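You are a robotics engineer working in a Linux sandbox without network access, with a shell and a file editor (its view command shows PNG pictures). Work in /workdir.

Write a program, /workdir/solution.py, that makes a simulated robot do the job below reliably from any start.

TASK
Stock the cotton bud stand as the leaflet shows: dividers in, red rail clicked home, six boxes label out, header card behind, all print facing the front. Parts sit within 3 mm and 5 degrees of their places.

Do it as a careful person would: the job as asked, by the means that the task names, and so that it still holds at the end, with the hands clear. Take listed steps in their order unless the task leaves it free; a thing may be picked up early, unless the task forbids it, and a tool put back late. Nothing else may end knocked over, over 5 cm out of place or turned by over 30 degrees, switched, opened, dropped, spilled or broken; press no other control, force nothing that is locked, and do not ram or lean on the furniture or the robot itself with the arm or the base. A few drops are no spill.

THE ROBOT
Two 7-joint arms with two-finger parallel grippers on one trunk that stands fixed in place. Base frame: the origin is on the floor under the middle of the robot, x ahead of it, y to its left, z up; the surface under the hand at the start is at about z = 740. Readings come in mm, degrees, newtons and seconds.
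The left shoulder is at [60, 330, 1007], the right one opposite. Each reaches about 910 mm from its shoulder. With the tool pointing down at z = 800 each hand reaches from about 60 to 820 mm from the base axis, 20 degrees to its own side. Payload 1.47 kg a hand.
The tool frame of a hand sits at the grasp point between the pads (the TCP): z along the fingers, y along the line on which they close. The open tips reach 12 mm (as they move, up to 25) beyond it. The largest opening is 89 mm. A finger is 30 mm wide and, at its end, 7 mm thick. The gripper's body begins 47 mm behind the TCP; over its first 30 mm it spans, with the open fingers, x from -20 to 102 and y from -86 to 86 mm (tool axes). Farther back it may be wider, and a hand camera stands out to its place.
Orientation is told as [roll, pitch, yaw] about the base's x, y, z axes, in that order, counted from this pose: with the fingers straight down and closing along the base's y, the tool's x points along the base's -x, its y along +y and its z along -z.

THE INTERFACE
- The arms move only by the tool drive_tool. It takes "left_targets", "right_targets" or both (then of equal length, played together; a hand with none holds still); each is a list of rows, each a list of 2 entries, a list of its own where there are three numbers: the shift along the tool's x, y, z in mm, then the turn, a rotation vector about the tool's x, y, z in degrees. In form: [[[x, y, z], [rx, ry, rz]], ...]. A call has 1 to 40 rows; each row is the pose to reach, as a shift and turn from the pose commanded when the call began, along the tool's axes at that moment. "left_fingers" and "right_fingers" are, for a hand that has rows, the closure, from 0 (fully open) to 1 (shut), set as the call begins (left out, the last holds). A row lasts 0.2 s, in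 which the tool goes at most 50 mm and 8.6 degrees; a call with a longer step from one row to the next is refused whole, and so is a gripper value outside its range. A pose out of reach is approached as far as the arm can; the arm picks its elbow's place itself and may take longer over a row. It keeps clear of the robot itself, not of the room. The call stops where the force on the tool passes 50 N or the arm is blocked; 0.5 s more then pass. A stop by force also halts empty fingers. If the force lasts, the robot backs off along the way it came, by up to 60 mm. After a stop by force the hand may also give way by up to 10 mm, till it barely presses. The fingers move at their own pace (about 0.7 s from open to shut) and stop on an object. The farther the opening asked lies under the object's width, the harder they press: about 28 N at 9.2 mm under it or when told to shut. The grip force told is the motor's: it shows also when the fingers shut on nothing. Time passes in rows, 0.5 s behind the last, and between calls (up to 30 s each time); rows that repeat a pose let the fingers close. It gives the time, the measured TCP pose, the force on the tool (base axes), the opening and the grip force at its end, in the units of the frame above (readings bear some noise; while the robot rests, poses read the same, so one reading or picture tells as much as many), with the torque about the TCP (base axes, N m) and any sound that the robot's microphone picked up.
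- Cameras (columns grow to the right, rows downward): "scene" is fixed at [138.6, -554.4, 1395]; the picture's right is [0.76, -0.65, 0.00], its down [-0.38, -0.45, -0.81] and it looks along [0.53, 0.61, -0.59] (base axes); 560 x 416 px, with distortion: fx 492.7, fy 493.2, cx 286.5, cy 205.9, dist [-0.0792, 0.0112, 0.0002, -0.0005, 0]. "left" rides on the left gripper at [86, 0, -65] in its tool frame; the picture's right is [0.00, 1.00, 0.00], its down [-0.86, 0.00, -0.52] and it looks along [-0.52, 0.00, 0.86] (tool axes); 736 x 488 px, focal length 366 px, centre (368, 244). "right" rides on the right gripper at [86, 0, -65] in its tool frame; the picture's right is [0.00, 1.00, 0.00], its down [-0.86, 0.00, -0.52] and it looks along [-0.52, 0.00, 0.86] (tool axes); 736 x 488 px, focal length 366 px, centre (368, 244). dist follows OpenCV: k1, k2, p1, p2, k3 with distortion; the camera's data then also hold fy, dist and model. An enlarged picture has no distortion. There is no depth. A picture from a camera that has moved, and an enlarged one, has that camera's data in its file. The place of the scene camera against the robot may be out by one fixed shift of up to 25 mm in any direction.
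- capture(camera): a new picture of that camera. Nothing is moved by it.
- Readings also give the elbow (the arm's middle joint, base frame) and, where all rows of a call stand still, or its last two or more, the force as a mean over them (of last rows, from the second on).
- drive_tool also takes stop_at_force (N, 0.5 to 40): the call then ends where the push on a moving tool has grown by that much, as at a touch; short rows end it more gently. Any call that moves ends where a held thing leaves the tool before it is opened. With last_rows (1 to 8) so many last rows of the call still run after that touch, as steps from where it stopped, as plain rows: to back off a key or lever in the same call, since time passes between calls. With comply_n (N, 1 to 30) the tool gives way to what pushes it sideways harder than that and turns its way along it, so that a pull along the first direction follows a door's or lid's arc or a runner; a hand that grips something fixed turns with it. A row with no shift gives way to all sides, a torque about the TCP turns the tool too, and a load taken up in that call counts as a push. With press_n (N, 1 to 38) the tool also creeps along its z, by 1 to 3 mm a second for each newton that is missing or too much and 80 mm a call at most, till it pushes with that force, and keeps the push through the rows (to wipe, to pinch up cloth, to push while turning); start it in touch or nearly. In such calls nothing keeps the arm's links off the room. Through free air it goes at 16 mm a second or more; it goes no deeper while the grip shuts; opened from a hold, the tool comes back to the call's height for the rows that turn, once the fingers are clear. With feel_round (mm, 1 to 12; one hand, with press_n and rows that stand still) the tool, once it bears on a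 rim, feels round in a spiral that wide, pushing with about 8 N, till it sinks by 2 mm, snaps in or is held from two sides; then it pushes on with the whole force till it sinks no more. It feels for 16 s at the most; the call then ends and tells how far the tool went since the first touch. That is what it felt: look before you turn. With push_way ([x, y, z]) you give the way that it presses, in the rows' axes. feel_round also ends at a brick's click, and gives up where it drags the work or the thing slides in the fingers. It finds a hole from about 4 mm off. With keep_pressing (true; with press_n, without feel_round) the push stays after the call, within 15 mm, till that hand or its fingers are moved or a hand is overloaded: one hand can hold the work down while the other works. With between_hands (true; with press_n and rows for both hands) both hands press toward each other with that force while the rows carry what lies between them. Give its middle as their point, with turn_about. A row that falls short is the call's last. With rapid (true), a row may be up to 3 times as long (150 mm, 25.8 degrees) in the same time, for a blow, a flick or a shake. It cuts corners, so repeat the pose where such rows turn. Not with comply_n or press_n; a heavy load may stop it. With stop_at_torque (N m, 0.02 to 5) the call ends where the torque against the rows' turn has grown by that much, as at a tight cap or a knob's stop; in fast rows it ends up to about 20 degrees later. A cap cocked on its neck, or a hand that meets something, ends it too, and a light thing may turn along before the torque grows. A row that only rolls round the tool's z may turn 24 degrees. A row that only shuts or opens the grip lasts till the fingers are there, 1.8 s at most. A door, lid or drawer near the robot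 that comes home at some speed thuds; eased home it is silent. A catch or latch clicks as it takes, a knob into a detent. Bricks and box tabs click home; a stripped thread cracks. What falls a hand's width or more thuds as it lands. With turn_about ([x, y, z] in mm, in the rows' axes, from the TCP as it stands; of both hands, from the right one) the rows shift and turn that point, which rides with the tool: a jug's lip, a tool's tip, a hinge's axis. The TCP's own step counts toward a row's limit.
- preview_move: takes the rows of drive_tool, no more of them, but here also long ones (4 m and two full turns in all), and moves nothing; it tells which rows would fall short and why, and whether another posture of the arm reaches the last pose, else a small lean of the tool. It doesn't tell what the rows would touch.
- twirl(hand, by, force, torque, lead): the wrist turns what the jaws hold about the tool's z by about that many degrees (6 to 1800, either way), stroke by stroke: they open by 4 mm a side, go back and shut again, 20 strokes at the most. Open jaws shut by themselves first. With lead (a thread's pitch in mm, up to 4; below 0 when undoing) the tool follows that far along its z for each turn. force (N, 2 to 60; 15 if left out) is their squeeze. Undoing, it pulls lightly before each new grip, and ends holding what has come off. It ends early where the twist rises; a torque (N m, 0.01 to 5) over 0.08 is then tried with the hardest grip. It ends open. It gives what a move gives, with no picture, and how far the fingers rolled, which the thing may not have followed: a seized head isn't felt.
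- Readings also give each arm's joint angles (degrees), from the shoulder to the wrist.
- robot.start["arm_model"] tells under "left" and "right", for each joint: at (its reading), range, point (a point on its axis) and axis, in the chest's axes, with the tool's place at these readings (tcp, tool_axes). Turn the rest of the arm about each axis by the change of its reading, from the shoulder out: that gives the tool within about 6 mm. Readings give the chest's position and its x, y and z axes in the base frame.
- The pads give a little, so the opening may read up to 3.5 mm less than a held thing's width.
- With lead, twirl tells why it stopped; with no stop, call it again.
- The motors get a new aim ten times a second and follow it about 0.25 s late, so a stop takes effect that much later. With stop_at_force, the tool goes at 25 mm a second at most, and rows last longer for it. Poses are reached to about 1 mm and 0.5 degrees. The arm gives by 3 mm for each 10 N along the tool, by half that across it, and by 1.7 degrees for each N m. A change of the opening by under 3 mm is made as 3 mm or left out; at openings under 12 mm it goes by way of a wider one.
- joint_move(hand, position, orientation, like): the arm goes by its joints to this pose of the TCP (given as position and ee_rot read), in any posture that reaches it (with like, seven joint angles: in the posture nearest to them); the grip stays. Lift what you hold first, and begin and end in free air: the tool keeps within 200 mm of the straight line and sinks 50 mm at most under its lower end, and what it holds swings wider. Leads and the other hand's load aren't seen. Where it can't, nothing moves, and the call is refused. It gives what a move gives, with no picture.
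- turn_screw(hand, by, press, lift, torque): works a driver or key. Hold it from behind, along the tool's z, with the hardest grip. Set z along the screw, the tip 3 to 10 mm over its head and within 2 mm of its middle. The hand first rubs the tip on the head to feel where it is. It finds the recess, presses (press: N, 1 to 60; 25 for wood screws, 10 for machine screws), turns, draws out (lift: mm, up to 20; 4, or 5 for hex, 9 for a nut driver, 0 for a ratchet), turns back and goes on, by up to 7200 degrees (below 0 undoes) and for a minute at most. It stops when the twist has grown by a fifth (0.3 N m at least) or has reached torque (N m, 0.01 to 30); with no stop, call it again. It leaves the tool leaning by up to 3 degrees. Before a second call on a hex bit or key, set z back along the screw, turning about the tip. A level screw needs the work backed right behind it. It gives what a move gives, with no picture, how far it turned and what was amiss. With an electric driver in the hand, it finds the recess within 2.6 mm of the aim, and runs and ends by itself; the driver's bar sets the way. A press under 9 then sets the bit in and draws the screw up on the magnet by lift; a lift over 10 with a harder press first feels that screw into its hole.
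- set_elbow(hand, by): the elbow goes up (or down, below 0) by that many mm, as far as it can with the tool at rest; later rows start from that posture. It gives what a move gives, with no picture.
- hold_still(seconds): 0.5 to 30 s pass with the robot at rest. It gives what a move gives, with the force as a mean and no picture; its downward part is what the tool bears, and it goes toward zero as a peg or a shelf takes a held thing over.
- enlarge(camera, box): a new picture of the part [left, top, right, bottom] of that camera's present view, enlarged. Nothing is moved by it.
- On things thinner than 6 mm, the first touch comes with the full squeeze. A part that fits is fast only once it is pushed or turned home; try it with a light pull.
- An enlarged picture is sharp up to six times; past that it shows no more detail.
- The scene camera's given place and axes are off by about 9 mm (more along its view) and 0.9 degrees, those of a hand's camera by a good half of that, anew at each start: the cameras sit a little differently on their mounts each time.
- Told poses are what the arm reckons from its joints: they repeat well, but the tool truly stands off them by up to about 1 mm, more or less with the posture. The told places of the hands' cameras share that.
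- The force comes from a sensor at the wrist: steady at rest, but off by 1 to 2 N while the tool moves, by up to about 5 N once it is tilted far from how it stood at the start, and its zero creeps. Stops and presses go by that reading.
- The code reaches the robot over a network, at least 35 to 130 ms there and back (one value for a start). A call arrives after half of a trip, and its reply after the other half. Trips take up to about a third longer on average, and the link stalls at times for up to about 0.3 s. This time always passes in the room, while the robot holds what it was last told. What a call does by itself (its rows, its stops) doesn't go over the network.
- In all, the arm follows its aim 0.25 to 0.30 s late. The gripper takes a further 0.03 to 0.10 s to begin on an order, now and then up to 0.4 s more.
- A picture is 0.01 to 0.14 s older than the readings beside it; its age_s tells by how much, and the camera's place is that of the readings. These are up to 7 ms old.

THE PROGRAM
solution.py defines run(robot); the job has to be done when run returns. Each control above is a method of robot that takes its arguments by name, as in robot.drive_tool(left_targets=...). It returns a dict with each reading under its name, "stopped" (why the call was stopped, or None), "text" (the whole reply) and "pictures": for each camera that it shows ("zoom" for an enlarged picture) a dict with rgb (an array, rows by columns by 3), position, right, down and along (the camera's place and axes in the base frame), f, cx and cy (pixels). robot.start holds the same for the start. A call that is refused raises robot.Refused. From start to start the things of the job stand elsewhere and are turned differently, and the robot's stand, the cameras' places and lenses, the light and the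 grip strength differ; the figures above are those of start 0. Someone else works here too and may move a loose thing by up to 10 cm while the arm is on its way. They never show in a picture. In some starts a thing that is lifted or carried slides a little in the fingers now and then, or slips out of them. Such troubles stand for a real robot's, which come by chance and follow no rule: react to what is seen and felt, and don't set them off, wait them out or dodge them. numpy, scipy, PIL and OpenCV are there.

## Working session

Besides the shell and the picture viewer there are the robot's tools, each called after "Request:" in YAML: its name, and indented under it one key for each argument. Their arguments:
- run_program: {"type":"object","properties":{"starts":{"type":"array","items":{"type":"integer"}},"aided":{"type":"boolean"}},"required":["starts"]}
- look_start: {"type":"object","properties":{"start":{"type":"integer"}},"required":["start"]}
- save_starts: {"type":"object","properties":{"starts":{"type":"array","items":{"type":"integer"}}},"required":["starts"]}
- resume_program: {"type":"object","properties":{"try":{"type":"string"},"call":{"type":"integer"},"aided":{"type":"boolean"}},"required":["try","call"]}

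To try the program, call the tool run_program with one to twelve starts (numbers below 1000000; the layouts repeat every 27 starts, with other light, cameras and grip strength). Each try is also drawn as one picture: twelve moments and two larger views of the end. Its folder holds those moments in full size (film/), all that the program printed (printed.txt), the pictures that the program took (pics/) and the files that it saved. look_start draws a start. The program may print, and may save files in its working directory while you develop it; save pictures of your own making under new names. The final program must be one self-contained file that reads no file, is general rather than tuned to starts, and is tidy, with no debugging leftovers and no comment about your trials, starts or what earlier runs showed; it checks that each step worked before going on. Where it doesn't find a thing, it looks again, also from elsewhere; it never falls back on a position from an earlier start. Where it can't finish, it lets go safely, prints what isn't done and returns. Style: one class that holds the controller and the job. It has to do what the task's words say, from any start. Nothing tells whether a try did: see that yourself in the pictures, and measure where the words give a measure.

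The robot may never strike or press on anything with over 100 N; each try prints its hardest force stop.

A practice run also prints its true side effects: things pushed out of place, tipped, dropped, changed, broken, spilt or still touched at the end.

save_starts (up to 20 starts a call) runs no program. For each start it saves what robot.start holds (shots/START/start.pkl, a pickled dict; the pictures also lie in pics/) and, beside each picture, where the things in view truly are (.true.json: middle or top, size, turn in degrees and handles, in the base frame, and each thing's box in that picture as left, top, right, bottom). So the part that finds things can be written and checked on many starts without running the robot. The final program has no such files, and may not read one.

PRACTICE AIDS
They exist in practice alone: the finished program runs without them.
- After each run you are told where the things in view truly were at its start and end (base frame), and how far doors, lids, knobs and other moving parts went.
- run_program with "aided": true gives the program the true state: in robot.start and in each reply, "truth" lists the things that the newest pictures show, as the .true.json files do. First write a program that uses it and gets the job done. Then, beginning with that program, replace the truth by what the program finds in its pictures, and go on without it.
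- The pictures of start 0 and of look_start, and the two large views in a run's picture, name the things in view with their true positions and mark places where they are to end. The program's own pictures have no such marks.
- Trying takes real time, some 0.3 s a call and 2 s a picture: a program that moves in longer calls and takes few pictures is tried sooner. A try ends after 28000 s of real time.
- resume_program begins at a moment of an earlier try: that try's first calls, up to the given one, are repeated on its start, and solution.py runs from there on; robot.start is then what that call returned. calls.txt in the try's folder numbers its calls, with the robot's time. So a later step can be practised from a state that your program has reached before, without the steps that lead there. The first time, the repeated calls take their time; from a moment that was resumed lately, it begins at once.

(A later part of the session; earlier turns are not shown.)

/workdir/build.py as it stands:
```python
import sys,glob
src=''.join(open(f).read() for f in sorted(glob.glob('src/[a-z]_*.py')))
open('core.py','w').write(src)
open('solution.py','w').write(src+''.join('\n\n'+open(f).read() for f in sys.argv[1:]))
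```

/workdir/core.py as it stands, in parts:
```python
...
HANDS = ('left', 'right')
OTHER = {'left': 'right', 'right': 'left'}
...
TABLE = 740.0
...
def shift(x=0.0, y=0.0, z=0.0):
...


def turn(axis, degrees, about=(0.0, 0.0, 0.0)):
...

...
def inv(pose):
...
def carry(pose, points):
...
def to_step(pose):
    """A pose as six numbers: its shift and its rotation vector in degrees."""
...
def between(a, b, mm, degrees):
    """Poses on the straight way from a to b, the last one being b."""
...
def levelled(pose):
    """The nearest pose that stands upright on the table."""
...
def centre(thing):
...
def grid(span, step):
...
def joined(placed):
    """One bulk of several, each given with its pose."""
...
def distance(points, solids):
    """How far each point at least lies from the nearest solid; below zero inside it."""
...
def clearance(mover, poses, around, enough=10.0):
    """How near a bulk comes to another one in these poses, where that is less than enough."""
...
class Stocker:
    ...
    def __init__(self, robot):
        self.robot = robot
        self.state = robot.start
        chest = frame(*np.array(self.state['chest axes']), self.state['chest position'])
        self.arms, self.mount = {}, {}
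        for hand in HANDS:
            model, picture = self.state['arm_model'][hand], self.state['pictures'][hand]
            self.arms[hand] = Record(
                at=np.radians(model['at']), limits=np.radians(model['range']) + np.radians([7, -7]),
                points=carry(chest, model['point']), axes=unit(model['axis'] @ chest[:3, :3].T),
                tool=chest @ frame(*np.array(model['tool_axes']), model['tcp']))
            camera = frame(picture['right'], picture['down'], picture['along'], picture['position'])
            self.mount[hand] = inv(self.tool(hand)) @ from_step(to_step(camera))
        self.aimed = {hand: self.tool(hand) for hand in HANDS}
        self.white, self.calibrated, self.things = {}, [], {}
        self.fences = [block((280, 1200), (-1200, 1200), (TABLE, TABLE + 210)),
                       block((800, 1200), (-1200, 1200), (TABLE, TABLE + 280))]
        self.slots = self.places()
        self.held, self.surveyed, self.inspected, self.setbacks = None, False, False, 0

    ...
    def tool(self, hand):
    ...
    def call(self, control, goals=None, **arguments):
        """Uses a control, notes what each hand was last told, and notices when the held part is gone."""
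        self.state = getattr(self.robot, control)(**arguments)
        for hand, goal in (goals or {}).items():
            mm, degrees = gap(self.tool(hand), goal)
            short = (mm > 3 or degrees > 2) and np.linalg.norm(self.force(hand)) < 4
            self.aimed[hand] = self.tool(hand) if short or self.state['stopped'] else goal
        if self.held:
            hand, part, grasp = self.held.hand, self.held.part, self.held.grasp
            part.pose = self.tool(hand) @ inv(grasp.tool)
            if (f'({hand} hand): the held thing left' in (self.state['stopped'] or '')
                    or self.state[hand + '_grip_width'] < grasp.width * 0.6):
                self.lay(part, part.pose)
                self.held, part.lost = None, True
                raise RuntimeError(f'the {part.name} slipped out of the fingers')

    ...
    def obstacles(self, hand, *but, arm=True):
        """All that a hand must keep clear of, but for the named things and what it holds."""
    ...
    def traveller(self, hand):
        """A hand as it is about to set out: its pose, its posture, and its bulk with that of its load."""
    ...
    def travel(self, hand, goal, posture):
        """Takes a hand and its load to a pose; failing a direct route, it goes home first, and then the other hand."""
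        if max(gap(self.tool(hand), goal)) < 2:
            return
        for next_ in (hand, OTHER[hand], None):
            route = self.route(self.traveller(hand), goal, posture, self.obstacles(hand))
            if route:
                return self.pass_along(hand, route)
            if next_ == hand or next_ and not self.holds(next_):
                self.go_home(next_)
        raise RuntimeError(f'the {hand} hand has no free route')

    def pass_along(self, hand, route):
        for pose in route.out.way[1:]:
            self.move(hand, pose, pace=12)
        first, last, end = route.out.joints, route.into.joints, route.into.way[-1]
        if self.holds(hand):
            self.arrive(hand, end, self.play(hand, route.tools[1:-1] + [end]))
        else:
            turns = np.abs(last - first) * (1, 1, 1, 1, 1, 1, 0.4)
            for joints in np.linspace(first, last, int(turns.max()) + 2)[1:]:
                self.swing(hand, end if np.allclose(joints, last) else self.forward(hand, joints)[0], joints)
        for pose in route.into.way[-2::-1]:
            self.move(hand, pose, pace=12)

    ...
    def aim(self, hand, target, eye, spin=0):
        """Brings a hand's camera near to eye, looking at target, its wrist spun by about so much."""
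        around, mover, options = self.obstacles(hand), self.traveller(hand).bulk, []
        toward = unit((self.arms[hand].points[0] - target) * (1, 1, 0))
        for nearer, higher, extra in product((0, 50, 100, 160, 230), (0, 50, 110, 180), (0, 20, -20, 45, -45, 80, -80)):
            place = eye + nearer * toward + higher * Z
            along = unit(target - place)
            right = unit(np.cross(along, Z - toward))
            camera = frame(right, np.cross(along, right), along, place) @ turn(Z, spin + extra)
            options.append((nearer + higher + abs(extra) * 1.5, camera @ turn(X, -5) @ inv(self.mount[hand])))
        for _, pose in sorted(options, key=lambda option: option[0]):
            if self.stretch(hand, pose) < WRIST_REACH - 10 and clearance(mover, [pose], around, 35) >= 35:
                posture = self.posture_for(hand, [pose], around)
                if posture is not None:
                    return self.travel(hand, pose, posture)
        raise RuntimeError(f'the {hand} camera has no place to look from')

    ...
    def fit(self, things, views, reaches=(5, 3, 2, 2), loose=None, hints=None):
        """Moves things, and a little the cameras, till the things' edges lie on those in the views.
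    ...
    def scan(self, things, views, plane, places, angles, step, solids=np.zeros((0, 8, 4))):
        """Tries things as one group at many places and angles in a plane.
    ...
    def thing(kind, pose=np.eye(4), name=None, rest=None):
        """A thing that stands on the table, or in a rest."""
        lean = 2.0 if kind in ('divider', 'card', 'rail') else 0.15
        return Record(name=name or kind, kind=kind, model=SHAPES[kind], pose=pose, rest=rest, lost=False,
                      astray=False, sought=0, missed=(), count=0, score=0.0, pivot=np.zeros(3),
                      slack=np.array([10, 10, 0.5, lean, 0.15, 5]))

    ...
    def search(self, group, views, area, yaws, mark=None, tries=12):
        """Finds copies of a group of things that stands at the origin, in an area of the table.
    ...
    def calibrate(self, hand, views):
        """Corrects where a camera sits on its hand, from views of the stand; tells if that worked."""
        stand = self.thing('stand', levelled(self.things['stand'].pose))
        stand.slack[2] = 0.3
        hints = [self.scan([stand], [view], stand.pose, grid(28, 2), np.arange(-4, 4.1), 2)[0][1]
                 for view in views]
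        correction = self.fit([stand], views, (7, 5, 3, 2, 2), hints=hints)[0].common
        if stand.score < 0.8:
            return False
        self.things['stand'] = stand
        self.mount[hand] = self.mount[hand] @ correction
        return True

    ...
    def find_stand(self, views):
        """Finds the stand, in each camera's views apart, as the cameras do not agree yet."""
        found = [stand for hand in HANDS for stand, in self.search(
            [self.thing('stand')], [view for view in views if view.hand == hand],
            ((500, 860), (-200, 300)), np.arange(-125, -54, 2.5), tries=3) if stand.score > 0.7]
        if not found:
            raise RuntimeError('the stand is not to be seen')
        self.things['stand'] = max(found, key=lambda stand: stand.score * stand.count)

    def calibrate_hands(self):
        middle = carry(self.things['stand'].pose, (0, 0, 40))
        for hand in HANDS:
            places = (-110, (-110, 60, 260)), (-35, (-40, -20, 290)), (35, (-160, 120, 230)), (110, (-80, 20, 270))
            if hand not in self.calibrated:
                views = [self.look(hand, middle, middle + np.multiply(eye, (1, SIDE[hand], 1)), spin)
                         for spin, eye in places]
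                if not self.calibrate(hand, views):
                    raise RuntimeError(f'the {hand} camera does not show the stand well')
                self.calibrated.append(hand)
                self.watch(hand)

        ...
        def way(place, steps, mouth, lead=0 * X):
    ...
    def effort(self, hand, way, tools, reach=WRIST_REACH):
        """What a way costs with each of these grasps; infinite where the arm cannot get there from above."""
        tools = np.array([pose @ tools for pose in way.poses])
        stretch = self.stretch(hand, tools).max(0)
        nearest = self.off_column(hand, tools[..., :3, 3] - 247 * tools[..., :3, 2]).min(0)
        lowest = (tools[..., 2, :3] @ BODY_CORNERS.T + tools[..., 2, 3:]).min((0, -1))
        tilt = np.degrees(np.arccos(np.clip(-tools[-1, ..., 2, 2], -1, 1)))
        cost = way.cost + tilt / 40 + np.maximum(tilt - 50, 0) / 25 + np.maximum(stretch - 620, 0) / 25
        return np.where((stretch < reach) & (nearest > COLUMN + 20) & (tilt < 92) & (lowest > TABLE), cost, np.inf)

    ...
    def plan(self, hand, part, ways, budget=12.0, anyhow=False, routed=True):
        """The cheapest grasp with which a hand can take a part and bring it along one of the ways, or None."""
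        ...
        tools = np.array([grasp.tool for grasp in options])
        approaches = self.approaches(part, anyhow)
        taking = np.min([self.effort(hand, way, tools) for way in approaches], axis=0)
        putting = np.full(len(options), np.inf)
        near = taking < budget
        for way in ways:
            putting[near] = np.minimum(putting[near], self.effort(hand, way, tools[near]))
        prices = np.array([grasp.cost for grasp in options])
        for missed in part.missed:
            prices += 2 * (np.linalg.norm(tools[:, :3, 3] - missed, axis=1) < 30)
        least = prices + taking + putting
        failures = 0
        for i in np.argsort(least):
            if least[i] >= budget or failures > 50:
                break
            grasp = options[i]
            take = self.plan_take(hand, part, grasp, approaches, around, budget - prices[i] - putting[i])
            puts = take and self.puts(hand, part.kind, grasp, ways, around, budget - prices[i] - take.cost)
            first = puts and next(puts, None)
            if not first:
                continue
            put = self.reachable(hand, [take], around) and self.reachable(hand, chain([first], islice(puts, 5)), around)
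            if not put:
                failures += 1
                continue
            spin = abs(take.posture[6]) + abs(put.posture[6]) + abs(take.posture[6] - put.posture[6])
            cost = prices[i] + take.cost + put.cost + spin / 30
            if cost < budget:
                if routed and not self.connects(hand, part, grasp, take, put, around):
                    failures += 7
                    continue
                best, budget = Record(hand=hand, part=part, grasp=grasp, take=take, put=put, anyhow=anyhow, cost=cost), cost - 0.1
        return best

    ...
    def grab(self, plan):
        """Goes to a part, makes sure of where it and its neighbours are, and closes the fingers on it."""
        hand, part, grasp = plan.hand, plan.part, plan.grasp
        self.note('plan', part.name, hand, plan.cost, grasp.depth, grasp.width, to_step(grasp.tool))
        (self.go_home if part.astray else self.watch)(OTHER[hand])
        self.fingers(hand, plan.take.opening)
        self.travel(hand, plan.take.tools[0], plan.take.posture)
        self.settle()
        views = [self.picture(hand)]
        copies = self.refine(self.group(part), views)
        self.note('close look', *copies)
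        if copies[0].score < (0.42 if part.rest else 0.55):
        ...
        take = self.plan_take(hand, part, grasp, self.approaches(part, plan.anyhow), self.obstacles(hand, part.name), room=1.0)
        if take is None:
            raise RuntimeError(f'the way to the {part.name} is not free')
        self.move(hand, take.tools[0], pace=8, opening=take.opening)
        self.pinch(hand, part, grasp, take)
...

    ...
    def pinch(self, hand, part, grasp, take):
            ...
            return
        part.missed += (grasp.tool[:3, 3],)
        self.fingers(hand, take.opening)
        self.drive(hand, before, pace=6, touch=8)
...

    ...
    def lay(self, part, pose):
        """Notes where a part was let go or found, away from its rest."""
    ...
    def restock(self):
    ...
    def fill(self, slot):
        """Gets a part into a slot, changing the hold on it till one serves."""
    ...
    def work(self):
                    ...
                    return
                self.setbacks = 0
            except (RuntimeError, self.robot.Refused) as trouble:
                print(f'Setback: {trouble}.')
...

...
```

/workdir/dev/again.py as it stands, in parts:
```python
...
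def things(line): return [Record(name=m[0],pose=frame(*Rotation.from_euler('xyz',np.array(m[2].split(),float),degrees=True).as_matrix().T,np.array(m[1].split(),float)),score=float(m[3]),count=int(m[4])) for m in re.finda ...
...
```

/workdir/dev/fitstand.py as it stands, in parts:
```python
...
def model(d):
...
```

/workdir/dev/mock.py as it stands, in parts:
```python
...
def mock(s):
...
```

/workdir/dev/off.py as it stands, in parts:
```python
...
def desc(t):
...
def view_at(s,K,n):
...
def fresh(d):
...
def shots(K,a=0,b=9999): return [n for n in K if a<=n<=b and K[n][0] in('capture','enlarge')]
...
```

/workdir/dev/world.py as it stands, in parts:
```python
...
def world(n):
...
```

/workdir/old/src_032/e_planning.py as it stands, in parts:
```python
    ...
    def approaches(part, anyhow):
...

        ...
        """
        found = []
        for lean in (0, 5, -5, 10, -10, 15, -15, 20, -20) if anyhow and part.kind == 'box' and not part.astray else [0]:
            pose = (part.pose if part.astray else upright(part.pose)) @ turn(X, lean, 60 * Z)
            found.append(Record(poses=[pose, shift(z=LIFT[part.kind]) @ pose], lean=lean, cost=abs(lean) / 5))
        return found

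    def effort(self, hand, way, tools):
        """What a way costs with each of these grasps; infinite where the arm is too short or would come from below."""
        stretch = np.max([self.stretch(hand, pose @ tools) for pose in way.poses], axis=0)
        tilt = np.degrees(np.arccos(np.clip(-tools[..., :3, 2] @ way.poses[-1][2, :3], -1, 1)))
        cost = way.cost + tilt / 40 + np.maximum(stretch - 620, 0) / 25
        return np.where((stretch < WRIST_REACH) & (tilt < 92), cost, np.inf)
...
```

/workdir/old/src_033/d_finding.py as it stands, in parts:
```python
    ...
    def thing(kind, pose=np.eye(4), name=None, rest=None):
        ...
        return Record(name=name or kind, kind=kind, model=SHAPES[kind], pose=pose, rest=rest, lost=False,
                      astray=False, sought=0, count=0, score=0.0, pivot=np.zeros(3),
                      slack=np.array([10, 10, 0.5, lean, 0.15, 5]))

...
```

View /workdir/o.png

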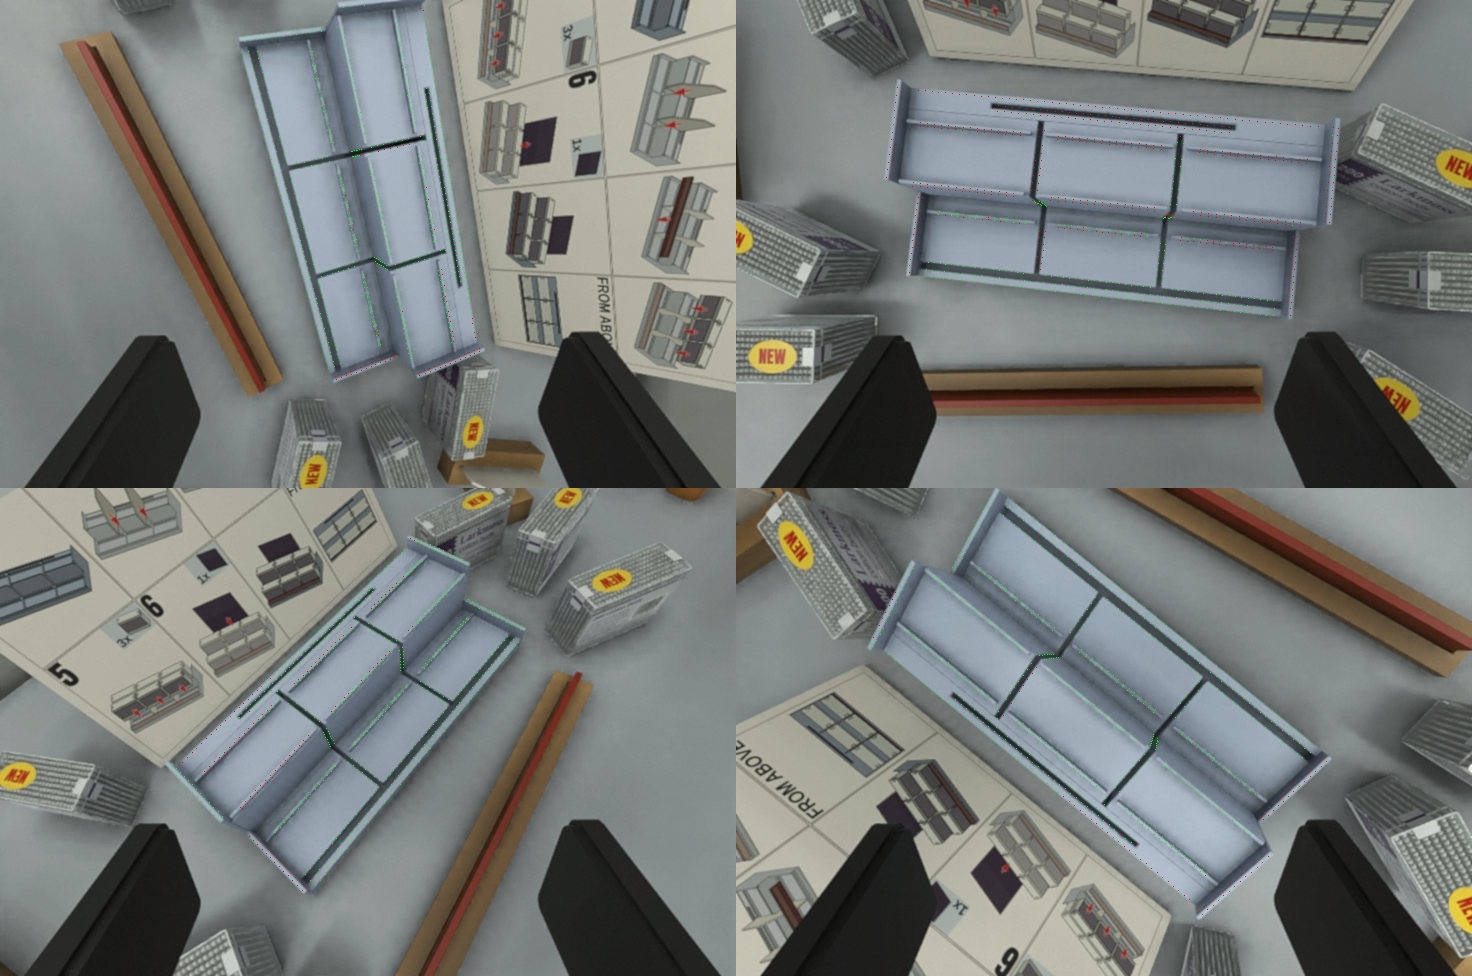

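```bash
cd /workdir && export OMP_NUM_THREADS=1 OPENBLAS_NUM_THREADS=1; cat > t5.py <<'E'
from dev.again import *
d='035_start30'
s,K=fresh(d);N=shots(K,0,60)
s.things['stand']=s.thing('stand',shift(630.4,-50.4,740)@turn(Z,-89.4))
[view_at(s,K,n) for n in N[:4]]
C=[view_at(s,K,n) for n in N[4:8]]
mk=lambda:s.thing('stand', levelled(s.things['stand'].pose))
stand=mk();H=[s.scan([stand], [view], stand.pose, grid(28, 2), np.arange(-4, 4.1), 2) for view in C]
for R in((7,5,3,2,2),(7,7,5,5,3,2,2),(10,8,6,5,4,3,2,2),(12,9,7,5,3,2,2)):
    stand=mk();stand.slack[2]=.3
    W=s.fit([stand],C,R,hints=[h[0][1] for h in H]);print(R,desc(stand),to_step(W[0].common))
V=[view_at(s,K,n) for n in N[:2]]
for R in((6,4,3,2,2),(9,7,5,3,2,2),(12,9,7,5,3,2,2)):
    st=s.thing('stand',shift(634.5,-58.8,740)@turn(Z,-89));s.fit([st],V,R,loose=[(5,1)]*2);print(desc(st))
E
python t5.py;  cat /tmp/planall.txt
```

```text
(7, 5, 3, 2, 2) stand [631.8 -50.1 740. ] [  0.1   0.2 -89.1] s=0.49 n=2984 [ 0.17 -7.98 11.62 -1.43 -0.02  0.51]
(7, 7, 5, 5, 3, 2, 2) stand [633.1 -50.4 740. ] [  0.1  -0.  -89. ] s=0.98 n=2992 [-0.07  3.32 18.12  0.44  0.14  0.31]
(10, 8, 6, 5, 4, 3, 2, 2) stand [633.1 -50.4 740. ] [  0.1  -0.  -89. ] s=0.98 n=2992 [-0.07  3.32 18.12  0.44  0.14  0.31]
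(12, 9, 7, 5, 3, 2, 2) stand [633.1 -50.4 740. ] [  0.1  -0.  -89. ] s=0.98 n=2992 [-0.07  3.32 18.12  0.44  0.14  0.31]
stand [633.5 -49.  740.3] [ -0.1   0.2 -88.9] s=0.95 n=957
stand [633.5 -49.  740.3] [ -0.1   0.2 -88.9] s=0.95 n=957
stand [633.5 -49.  740.3] [ -0.1   0.2 -88.9] s=0.95 n=957
23 36 c1.8  [slide] c3.0  c2.0  [DRAW 16 622] c1.1  c0.8  c2.3  c4.0  c5.9  c4.0  c3.4 
2 23 c1.7  [slide] c3.2  c2.0  [DRAW 24 622] c1.0  c0.8  c1.7  c3.8  c4.0  c4.0  c3.4 
```

```bash
cd /workdir && export OMP_NUM_THREADS=1 OPENBLAS_NUM_THREADS=1; cat > t6.py <<'E'
from dev.sub import *
sub('d',"self.fit([stand], views, (7, 5, 3, 2, 2), hints=hints)","self.fit([stand], views, (10, 8, 6, 5, 4, 3, 2, 2), hints=hints)")
between('d',"        found = [stand for hand in HANDS for stand, in self.search(","    def calibrate_hands",'''        found = []
        for own in ([view for view in views if view.hand == hand] for hand in HANDS):
            for stand, in self.search([self.thing('stand')], own, ((500, 860), (-200, 300)),
                                      np.arange(-125, -54, 2.5), tries=3):
                self.fit([stand], own, (7, 5, 3, 2, 2), [(5, 1)] * len(own))
                found += [stand] * bool(stand.score > 0.75)
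        if not found:
            raise RuntimeError('the stand is not to be seen')
        self.things['stand'] = max(found, key=lambda stand: (stand.score - 0.7) * stand.count)

''')
E
python t6.py; python build.py; cat > t5.py <<'E'
from dev.again import *
for d in sys.argv[1:]:
    d=d.split('/')[-1]
    s,K=fresh(d);N=shots(K,0,60)
    V=[view_at(s,K,n) for n in N[:4]];log=[]
    f=s.fit
    def fit(t,v,r,l=None,**k):
        o=f(t,v,r,l,**k)
        if l: log.append(f'{t[0].score:.2f}/{t[0].count}')
        return o
    s.fit=fit
    s.find_stand(V);a=desc(s.things['stand']);o=[]
    for k,h in enumerate(HANDS):
        C=[view_at(s,K,n) for n in N[4+4*k:8+4*k]]
        if C[0].hand!=h: continue
        m=s.mount[h];ok=s.calibrate(h,C);o.append(f"{ok} {s.things['stand'].score:.2f} {to_step(inv(m)@s.mount[h])[:3].round(0)}")
    print(d,a[6:26],*log,*o,flush=True)
E
python t5.py runs/035_start{30,17,20,23,24,54};  cat /tmp/planall.txt
```

```text
035_start30 [631.  -51.3 739.9]  0.95/957 0.65/719 0.50/1178 0.99/1189 0.70/968 0.60/1425 True 0.98 [-0.  3. 18.]
035_start17 [662.8  -8.7 738.6]  0.95/1099 0.95/1099 0.66/876 0.98/1116 0.98/1116 0.71/891 True 0.97 [  1.  -6. -15.] True 0.98 [-3.  6. -4.]
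035_start20 [697.6  -1.1 744.4]  0.90/1099 0.90/1099 0.52/1350 0.98/1073 0.98/1073 0.72/841 True 0.96 [ 2.  2. -1.] True 0.99 [-2.  1.  6.]
035_start23 [698.6 113.8 739. ]  0.99/1344 0.99/1344 0.73/1092 0.98/823 0.71/643 0.69/884 True 0.99 [ 4.  9. -0.] True 1.00 [4. 3. 4.]
035_start24 [642.4 -57.3 735.9]  0.97/977 0.67/749 0.54/1104 0.94/1249 0.66/1005 0.56/1395 True 0.99 [-1.  6.  3.] True 0.96 [-2.  2. -8.]
035_start54 [634.7 117.2 739.4]  0.95/1360 0.66/1121 0.59/1493 0.98/864 0.74/594 0.69/898 True 0.97 [ 2. -4.  1.] True 0.99 [ 3. -2.  6.]
23 36 c1.8  [slide] c3.0  c2.0  [DRAW 16 622] c1.1  c0.8  c2.3  c4.0  c5.9  c4.0  c3.4 
2 23 c1.7  [slide] c3.2  c2.0  [DRAW 24 622] c1.0  c0.8  c1.7  c3.8  c4.0  c4.0  c3.4 
7 35 c1.4  [slide] c3.2  c2.0  c0.8  c0.8  c1.7  c4.0  c5.5  c4.0  c2.6 
```

```bash
cd /workdir && export OMP_NUM_THREADS=1 OPENBLAS_NUM_THREADS=1; cat > t6.py <<'E'
from dev.sub import *
sub('d',"bool(stand.score > 0.75)","bool(stand.score > 0.8)")
sub('a',"        self.white, self.calibrated, self.things = {}, [], {}\n","        self.white, self.calibrated, self.things, self.failed = {}, [], {}, []\n")
sub('b',"""                self.held, part.lost = None, True
""","""                self.held, self.failed, part.lost = None, [], True
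""")
sub('b',"""            return
        for next_ in (hand, OTHER[hand], None):
            route = self.route(self.traveller(hand), goal, posture, self.obstacles(hand))
            if route:
                return self.pass_along(hand, route)
""","""            return
        self.failed.append((hand, goal))
        for next_ in (hand, OTHER[hand], None):
            route = self.route(self.traveller(hand), goal, posture, self.obstacles(hand))
            if route:
                self.pass_along(hand, route)
                self.failed.pop()
                return
""")
sub('b',"""    def pass_along(""",'''    def failures(self, hand, tools):
        """How often, in the present step, a hand has failed to get to a pose like each of these."""
        return sum((np.linalg.norm(tools[..., :3, 3] - pose[:3, 3], axis=-1) < 70)
                   & ((tools[..., :3, :3] * pose[:3, :3]).sum((-1, -2)) > 2.8)
                   for which, pose in self.failed if which == hand)

    def pass_along(''')
sub('b',"""            options.append((nearer + higher + abs(extra) * 1.5, camera @ turn(X, -5) @ inv(self.mount[hand])))
""","""            pose = camera @ turn(X, -5) @ inv(self.mount[hand])
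            options.append((nearer + higher + abs(extra) * 1.5 + 200 * self.failures(hand, pose), pose))
""")
sub('d',"sought=0, missed=(), count","sought=0, count")
sub('e',"""        for missed in part.missed:
            prices += 2 * (np.linalg.norm(tools[:, :3, 3] - missed, axis=1) < 30)
""","")
sub('e',"""        cost = way.cost + tilt / 40 + np.maximum(tilt - 50, 0) / 25 + np.maximum(stretch - 620, 0) / 25
""","""        cost = (way.cost + tilt / 40 + np.maximum(tilt - 50, 0) / 25 + np.maximum(stretch - 620, 0) / 25
                + 2 * self.failures(hand, tools[0]))
""")
sub('e',"failures = 0","refusals = 0");sub('e',"failures > 50","refusals > 50");sub('e',"failures += 1","refusals += 1");sub('e',"failures += 7","refusals += 7")
sub('f',"        part.missed += (grasp.tool[:3, 3],)\n","        self.failed.append((hand, tool))\n")
sub('f',"""        if take is None:
            raise RuntimeError(f'the way""","""        if take is None:
            self.failed.append((hand, plan.take.tools[1]))
            raise RuntimeError(f'the way""")
sub('h',"                self.setbacks = 0\n","                self.setbacks, self.failed = 0, []\n")
E
python t6.py; python build.py; grep -n missed src/*
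cat > dev/flat.py <<'E'
"""random fallen boxes: python -m dev.flat seed..."""
from dev.world import *
from dev.mock import mock
def fallen(seed):
    rng=np.random.default_rng(seed);n=int(rng.integers(27));s=world(n);k=int(rng.integers(3,9));S=s.things['stand']
    s.things['card'].pose=s.things['card rest'].pose@shift(10,20,6.8)@turn(Y,-14.5)@shift(100)
    boxes=sorted((t for t in s.things.values() if t.kind=='box'),key=lambda t:np.linalg.norm((centre(t)-S.pose[:3,3])*(-1,1,0))+rng.random()*60)
    for sl,t in zip(s.slots[:k],[s.things['divider 1'],s.things['divider 2'],s.things['rail']]+boxes): sl.part=s.things.pop(t.name);sl.sits=sl.place
    s.restock();p=boxes[k-3];a=centre(p);b=carry(S.pose@s.slots[k].place,0*X)
    around=joined([(t.model,t.pose) for t in s.things.values() if t is not p])
    for _ in range(1000):
        c=a+(b-a)*rng.random()+rng.normal(size=3)*50
        R=[turn(X,90),turn(X,-90),turn(X,90),turn(X,-90),turn(Y,90),turn(Y,-90),turn(X,180),np.eye(4)][rng.integers(8)]
        pose=shift(c[0],c[1])@turn(Z,rng.random()*360)@R@shift(*-p.model.middle);pose=shift(z=TABLE-carry(pose,p.model.corners)[:,2].min())@pose
        if clearance(p.model,[pose],around)>1 and distance(carry(pose,p.model.middle),around.solids)>0: break
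    s.lay(p,pose);return s,p,n,k,clearance(p.model,[pose],around,60)
if __name__=='__main__':
  for seed in map(int,sys.argv[1:]):
    s,p,n,k,room=fallen(seed);head=f'{seed} L{n} k{k} {centre(p)[:2].round()} up{p.pose[2,:3].round().astype(int)} room{room:.0f}'
    t0=time.time();out=mock(s);s.setbacks=3
    try: s.fill(s.slots[k])
    except RuntimeError as e: out.append(f'FAIL {e}')
    print(head,f't{time.time()-t0:.0f}',' '.join(o.split()[1]+o.split()[3]+o.split()[-1] if o.startswith('take') else o[:4] if o.startswith('down') else o for o in out),flush=True)
E
sleep 200; cat /tmp/planall.txt
```

```text
src/b_motion.py:90:        """Makes up for what the arm has missed of a pose, as it shows at a point of the tool frame."""
src/d_finding.py:9:                      astray=False, sought=0, missed=(), count=0, score=0.0, pivot=np.zeros(3),
src/e_planning.py:173:        for missed in part.missed:
src/e_planning.py:174:            prices += 2 * (np.linalg.norm(tools[:, :3, 3] - missed, axis=1) < 30)
src/f_hands.py:54:        part.missed += (grasp.tool[:3, 3],)
src/g_mending.py:40:        missed = []
src/g_mending.py:52:                    missed.append(thing)
src/g_mending.py:53:        return missed
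23 36 c1.8  [slide] c3.0  c2.0  [DRAW 16 622] c1.1  c0.8  c2.3  c4.0  c5.9  c4.0  c3.4 
2 23 c1.7  [slide] c3.2  c2.0  [DRAW 24 622] c1.0  c0.8  c1.7  c3.8  c4.0  c4.0  c3.4 
7 35 c1.4  [slide] c3.2  c2.0  c0.8  c0.8  c1.7  c4.0  c5.5  c4.0  c2.6 
8 27 c2.4  [slide] c3.0  c2.0  [DRAW 20 624] c1.7  c0.9  c3.0  c4.2  c6.0  c5.0  c3.9 
5 35 c1.6  [slide] c3.1  c2.0  c0.8  c0.9  c1.5  c4.2  c6.2  c3.7 [down [360. 140. 740.] ] c3.9  c3.1 
6 51 c1.3  [slide] c3.1  c2.0  [DRAW 7 623] c0.8  c0.9  c1.2  c3.8  c5.6  c5.1 [down [360. 100. 740.] ] c3.9  c3.1 
12 39 c1.5  [slide] c3.1  c2.0  c0.8  c0.8  c1.0  c4.2  c6.2  c3.8 [down [360. 140. 740.] ] c3.9  c2.3 
14 28 c2.4  [slide] c3.0  c2.0  [DRAW 22 624] c0.8  c0.9  c2.1  c4.6  c6.8  c5.5 [down [360. 140. 740.] ] c3.8  c3.4 
16 33 c1.3  [slide] c3.1  c2.0  c0.8  c0.9  c1.2  c4.0  c4.2  c4.0  c2.4 Traceback (most recent call last):
  File "/workdir/t6.py", line 3, in <module>
    sub('a',"        self.white, self.calibrated, self.things = {}, [], {}\n","        self.white, self.calibrated, self.things, self.failed = {}, [], {}, []\n")
    ~~~^^^^^^^^^^^^^^^^^^^^^^^^^^^^^^^^^^^^^^^^^^^^^^^^^^^^^^^^^^^^^^^^^^^^^^^^^^^^^^^^^^^^^^^^^^^^^^^^^^^^^^^^^^^^^^^^^^^^^^^^^^^^^^^^^^^^^^^^^^^^^^^^^^^^^^^^^^
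  File "/workdir/dev/sub.py", line 4, in sub
    assert s.count(a)>=1,(f,a)
           ^^^^^^^^^^^^^
AssertionError: ('src/a_shapes.py', '        self.white, self.calibrated, self.things = {}, [], {}\n')
```

```bash
cd /workdir && export OMP_NUM_THREADS=1 OPENBLAS_NUM_THREADS=1; sed -i '2d' t6.py; sed -i "s/^sub('a',\"        self.white/sub('b',\"        self.white/" t6.py; python t6.py; python build.py; grep -n missed src/*; grep -n "failures\|refusals" src/*; sleep 240; tail -n +10 /tmp/planall.txt
```

```text
src/b_motion.py:90:        """Makes up for what the arm has missed of a pose, as it shows at a point of the tool frame."""
src/g_mending.py:40:        missed = []
src/g_mending.py:52:                    missed.append(thing)
src/g_mending.py:53:        return missed
src/b_motion.py:289:    def failures(self, hand, tools):
src/b_motion.py:342:            options.append((nearer + higher + abs(extra) * 1.5 + 200 * self.failures(hand, pose), pose))
src/e_planning.py:99:                + 2 * self.failures(hand, tools[0]))
src/e_planning.py:175:        refusals = 0
src/e_planning.py:177:            if least[i] >= budget or refusals > 50:
src/e_planning.py:187:                refusals += 1
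src/e_planning.py:193:                    refusals += 7
17 51 c1.0  [slide] c3.3  c2.0  c1.6  c0.8  c0.9  c3.9  c3.9  c4.2  c3.9 
18 26 c1.2  [slide] c3.1  c2.0  c1.6  c0.9  c1.4  c3.9  c4.6  c4.1 [down [360.  40. 740.] ] c3.8  c3.9 
19 23 c2.6  [slide] c3.0  c2.0  [DRAW 36 622] c2.0  c0.8  c3.9  c4.2  c6.0  c5.0  c4.1 
20 26 c1.2  [slide] c3.1  c2.0  [DRAW 5 622] c2.3  c1.1  c2.0  c3.9  c4.0  c5.5  c4.3 
21 41 c1.2  [slide] c3.1  c2.0  [DRAW 7 649] c2.7  c1.7  c1.7  c3.8  c4.0  c5.4  c5.7 
22 21 c1.7  [slide] c3.1  c2.0  [DRAW 4 624] c1.5  c0.9  c2.7  c4.0  c4.7  c4.1 [down [360. 100. 740.] ] c3.8  c3.8 
24 43 c1.1  [slide] c3.0  c2.0  c0.8  c0.8  c0.8  c3.9  c4.0  c5.6  c3.5 
25 33 c1.3  [slide] c3.1  c1.9  c0.8  c0.8  c0.8  c4.0  c4.0  c4.8  c1.8 
26 18 c1.2  [slide] c3.1  c2.0  c1.2  c0.8  c1.3  c3.9  c4.0  c4.1  c2.8 
```

```bash
cd /workdir && export OMP_NUM_THREADS=1 OPENBLAS_NUM_THREADS=1; timeout 570 python -m dev.flat $(seq 0 39)
```

```text
0 L22 k6 [ 719. -184.] up[0 0 1] room12 t4 l1c4.0 IN l
1 L12 k6 [ 746. -132.] up[0 1 0] room39 t12 r6c8.3 down l6c7.1 IN l
2 L22 k4 [ 803. -168.] up[0 1 0] room23 t10 r6c8.8 down l6c4.4 IN l
3 L21 k3 [ 765. -245.] up[-1  0  0] room4 t2 r6c7.1 down l6c3.3 IN l
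4 L19 k8 [418. -83.] up[0 1 0] room60 t3 r4c8.5 down r4c4.8 IN r
5 L18 k7 [ 395. -211.] up[0 1 0] room36 t2 r4c8.4 down l4c4.8 IN l
6 L12 k6 [ 854. -107.] up[ 0  0 -1] room56 t22 r6c8.4 down l6c7.1 IN l
7 L25 k6 [ 514. -285.] up[-1  0  0] room31 t7 r4c3.8 down r5c3.8 IN r
8 L19 k4 [ 631. -183.] up[0 1 0] room23 t9 r5c8.4 down l5c6.8 IN l
9 L11 k8 [ 567. -118.] up[ 0  0 -1] room18 t4 r4c8.5 down l4c7.3 IN l
10 L20 k8 [570. -82.] up[0 1 0] room8 t5 r1c8.9 down r1c4.8 IN r
11 L3 k3 [ 697. -307.] up[0 0 1] room12 t3 r5c0.8 IN r
12 L16 k4 [757. 411.] up[ 0 -1  0] room33 t18 l3c8.4 down l3c6.4 down l3c3.2 IN l
13 L24 k8 [480. 203.] up[0 0 1] room30 t14 l1c4.3 IN l
14 L4 k7 [ 514. -200.] up[0 0 1] room49 t3 l1c3.9 IN l
15 L25 k7 [ 531. -194.] up[-1  0  0] room60 t13 r4c3.8 down r6c4.9 IN r
16 L14 k6 [ 754. -105.] up[0 0 1] room25 t3 l1c3.9 IN l
17 L20 k8 [513. 274.] up[ 0 -1  0] room36 t3 l1c8.3 down l1c3.6 down l1c4.7 IN l
18 L24 k5 [ 690. -323.] up[1 0 0] room33 t1 r6c4.3 IN r
19 L15 k5 [566. 290.] up[ 0 -1  0] room29 t15 l2c8.8 down r2c3.1 IN r
20 L24 k4 [ 543. -268.] up[ 0  0 -1] room10 t2 r5c8.6 down l5c3.2 IN l
21 L8 k7 [ 693. -151.] up[0 1 0] room17 t5 r5c8.7 down l5c7.1 IN l
22 L20 k5 [578. -89.] up[0 0 1] room10 t2 r6c2.1 IN r
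23 L0 k7 [ 427. -113.] up[ 0  0 -1] room6 t9 r5c8.6 down r5c3.6 down r5c5.1 IN r
24 L10 k4 [ 562. -153.] up[1 0 0] room5 t4 r5c9.3 IN r
25 L13 k3 [600. 241.] up[-1  0  0] room26 t6 l2c4.1 IN l
26 L23 k5 [696. 364.] up[ 0  0 -1] room21 t2 l3c8.5 down l3c3.1 IN l
27 L0 k7 [ 602. -159.] up[1 0 0] room16 t6 r5c7.1 IN r
28 L17 k8 [ 826. -338.] up[ 0  0 -1] room60 t4 r6c8.4 down r6c4.8 IN r
29 L25 k3 [685. 324.] up[-1  0  0] room4 t5 l3c5.4 IN l
30 L2 k4 [628. 400.] up[0 1 0] room8 t5 l2c8.8 down l2c3.3 IN l
31 L14 k8 [ 551. -161.] up[0 1 0] room26 t4 r4c8.8 down r4c4.7 IN r
32 L23 k3 [670. 343.] up[ 0  0 -1] room5 t2 l3c10.5 down l3c3.1 IN l
33 L23 k5 [ 697. -113.] up[1 0 0] room3 t1 r6c3.3 IN r
34 L1 k3 [503. 205.] up[1 0 0] room11 t3 l2c3.6 down l2c1.4 IN l
35 L2 k5 [776. 341.] up[ 0  0 -1] room1 t2 l3c9.0 down r3c3.7 IN r
36 L10 k4 [ 806. -241.] up[0 1 0] room34 t10 r6c8.4 down r6c3.6 IN r
37 L4 k7 [793. 380.] up[1 0 0] room21 t5 l3c7.1 down l3c7.1 IN l
38 L6 k5 [573. 355.] up[0 1 0] room18 t1 l2c8.5 down r2c3.1 IN r
39 L26 k6 [ 690. -186.] up[1 0 0] room22 t4 r5c7.0 IN r/workdir/dev/mock.py:26: UserWarning: Gimbal lock detected. Setting third angle to zero since it is not possible to uniquely determine all angles.
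  go(h,put.tools[0],put.posture);s.held=None;s.lay(part,put.way.poses[-1]);out.append(f'down {part.pose[:3,3].round()} up{part.pose[2,:3].round(1)}');put_hand(s,h,*s.home(h),88)
```

```bash
cd /workdir && sed -i 's/^PLANS = .*/PLANS = {0: [3, 7], 1: [5, 8], 2: [4, 6], 3: [6, 8]}/' dev/chaos.py && python build.py dev/rec.py dev/try1.py dev/chaos.py
```

```text
(no output)
```

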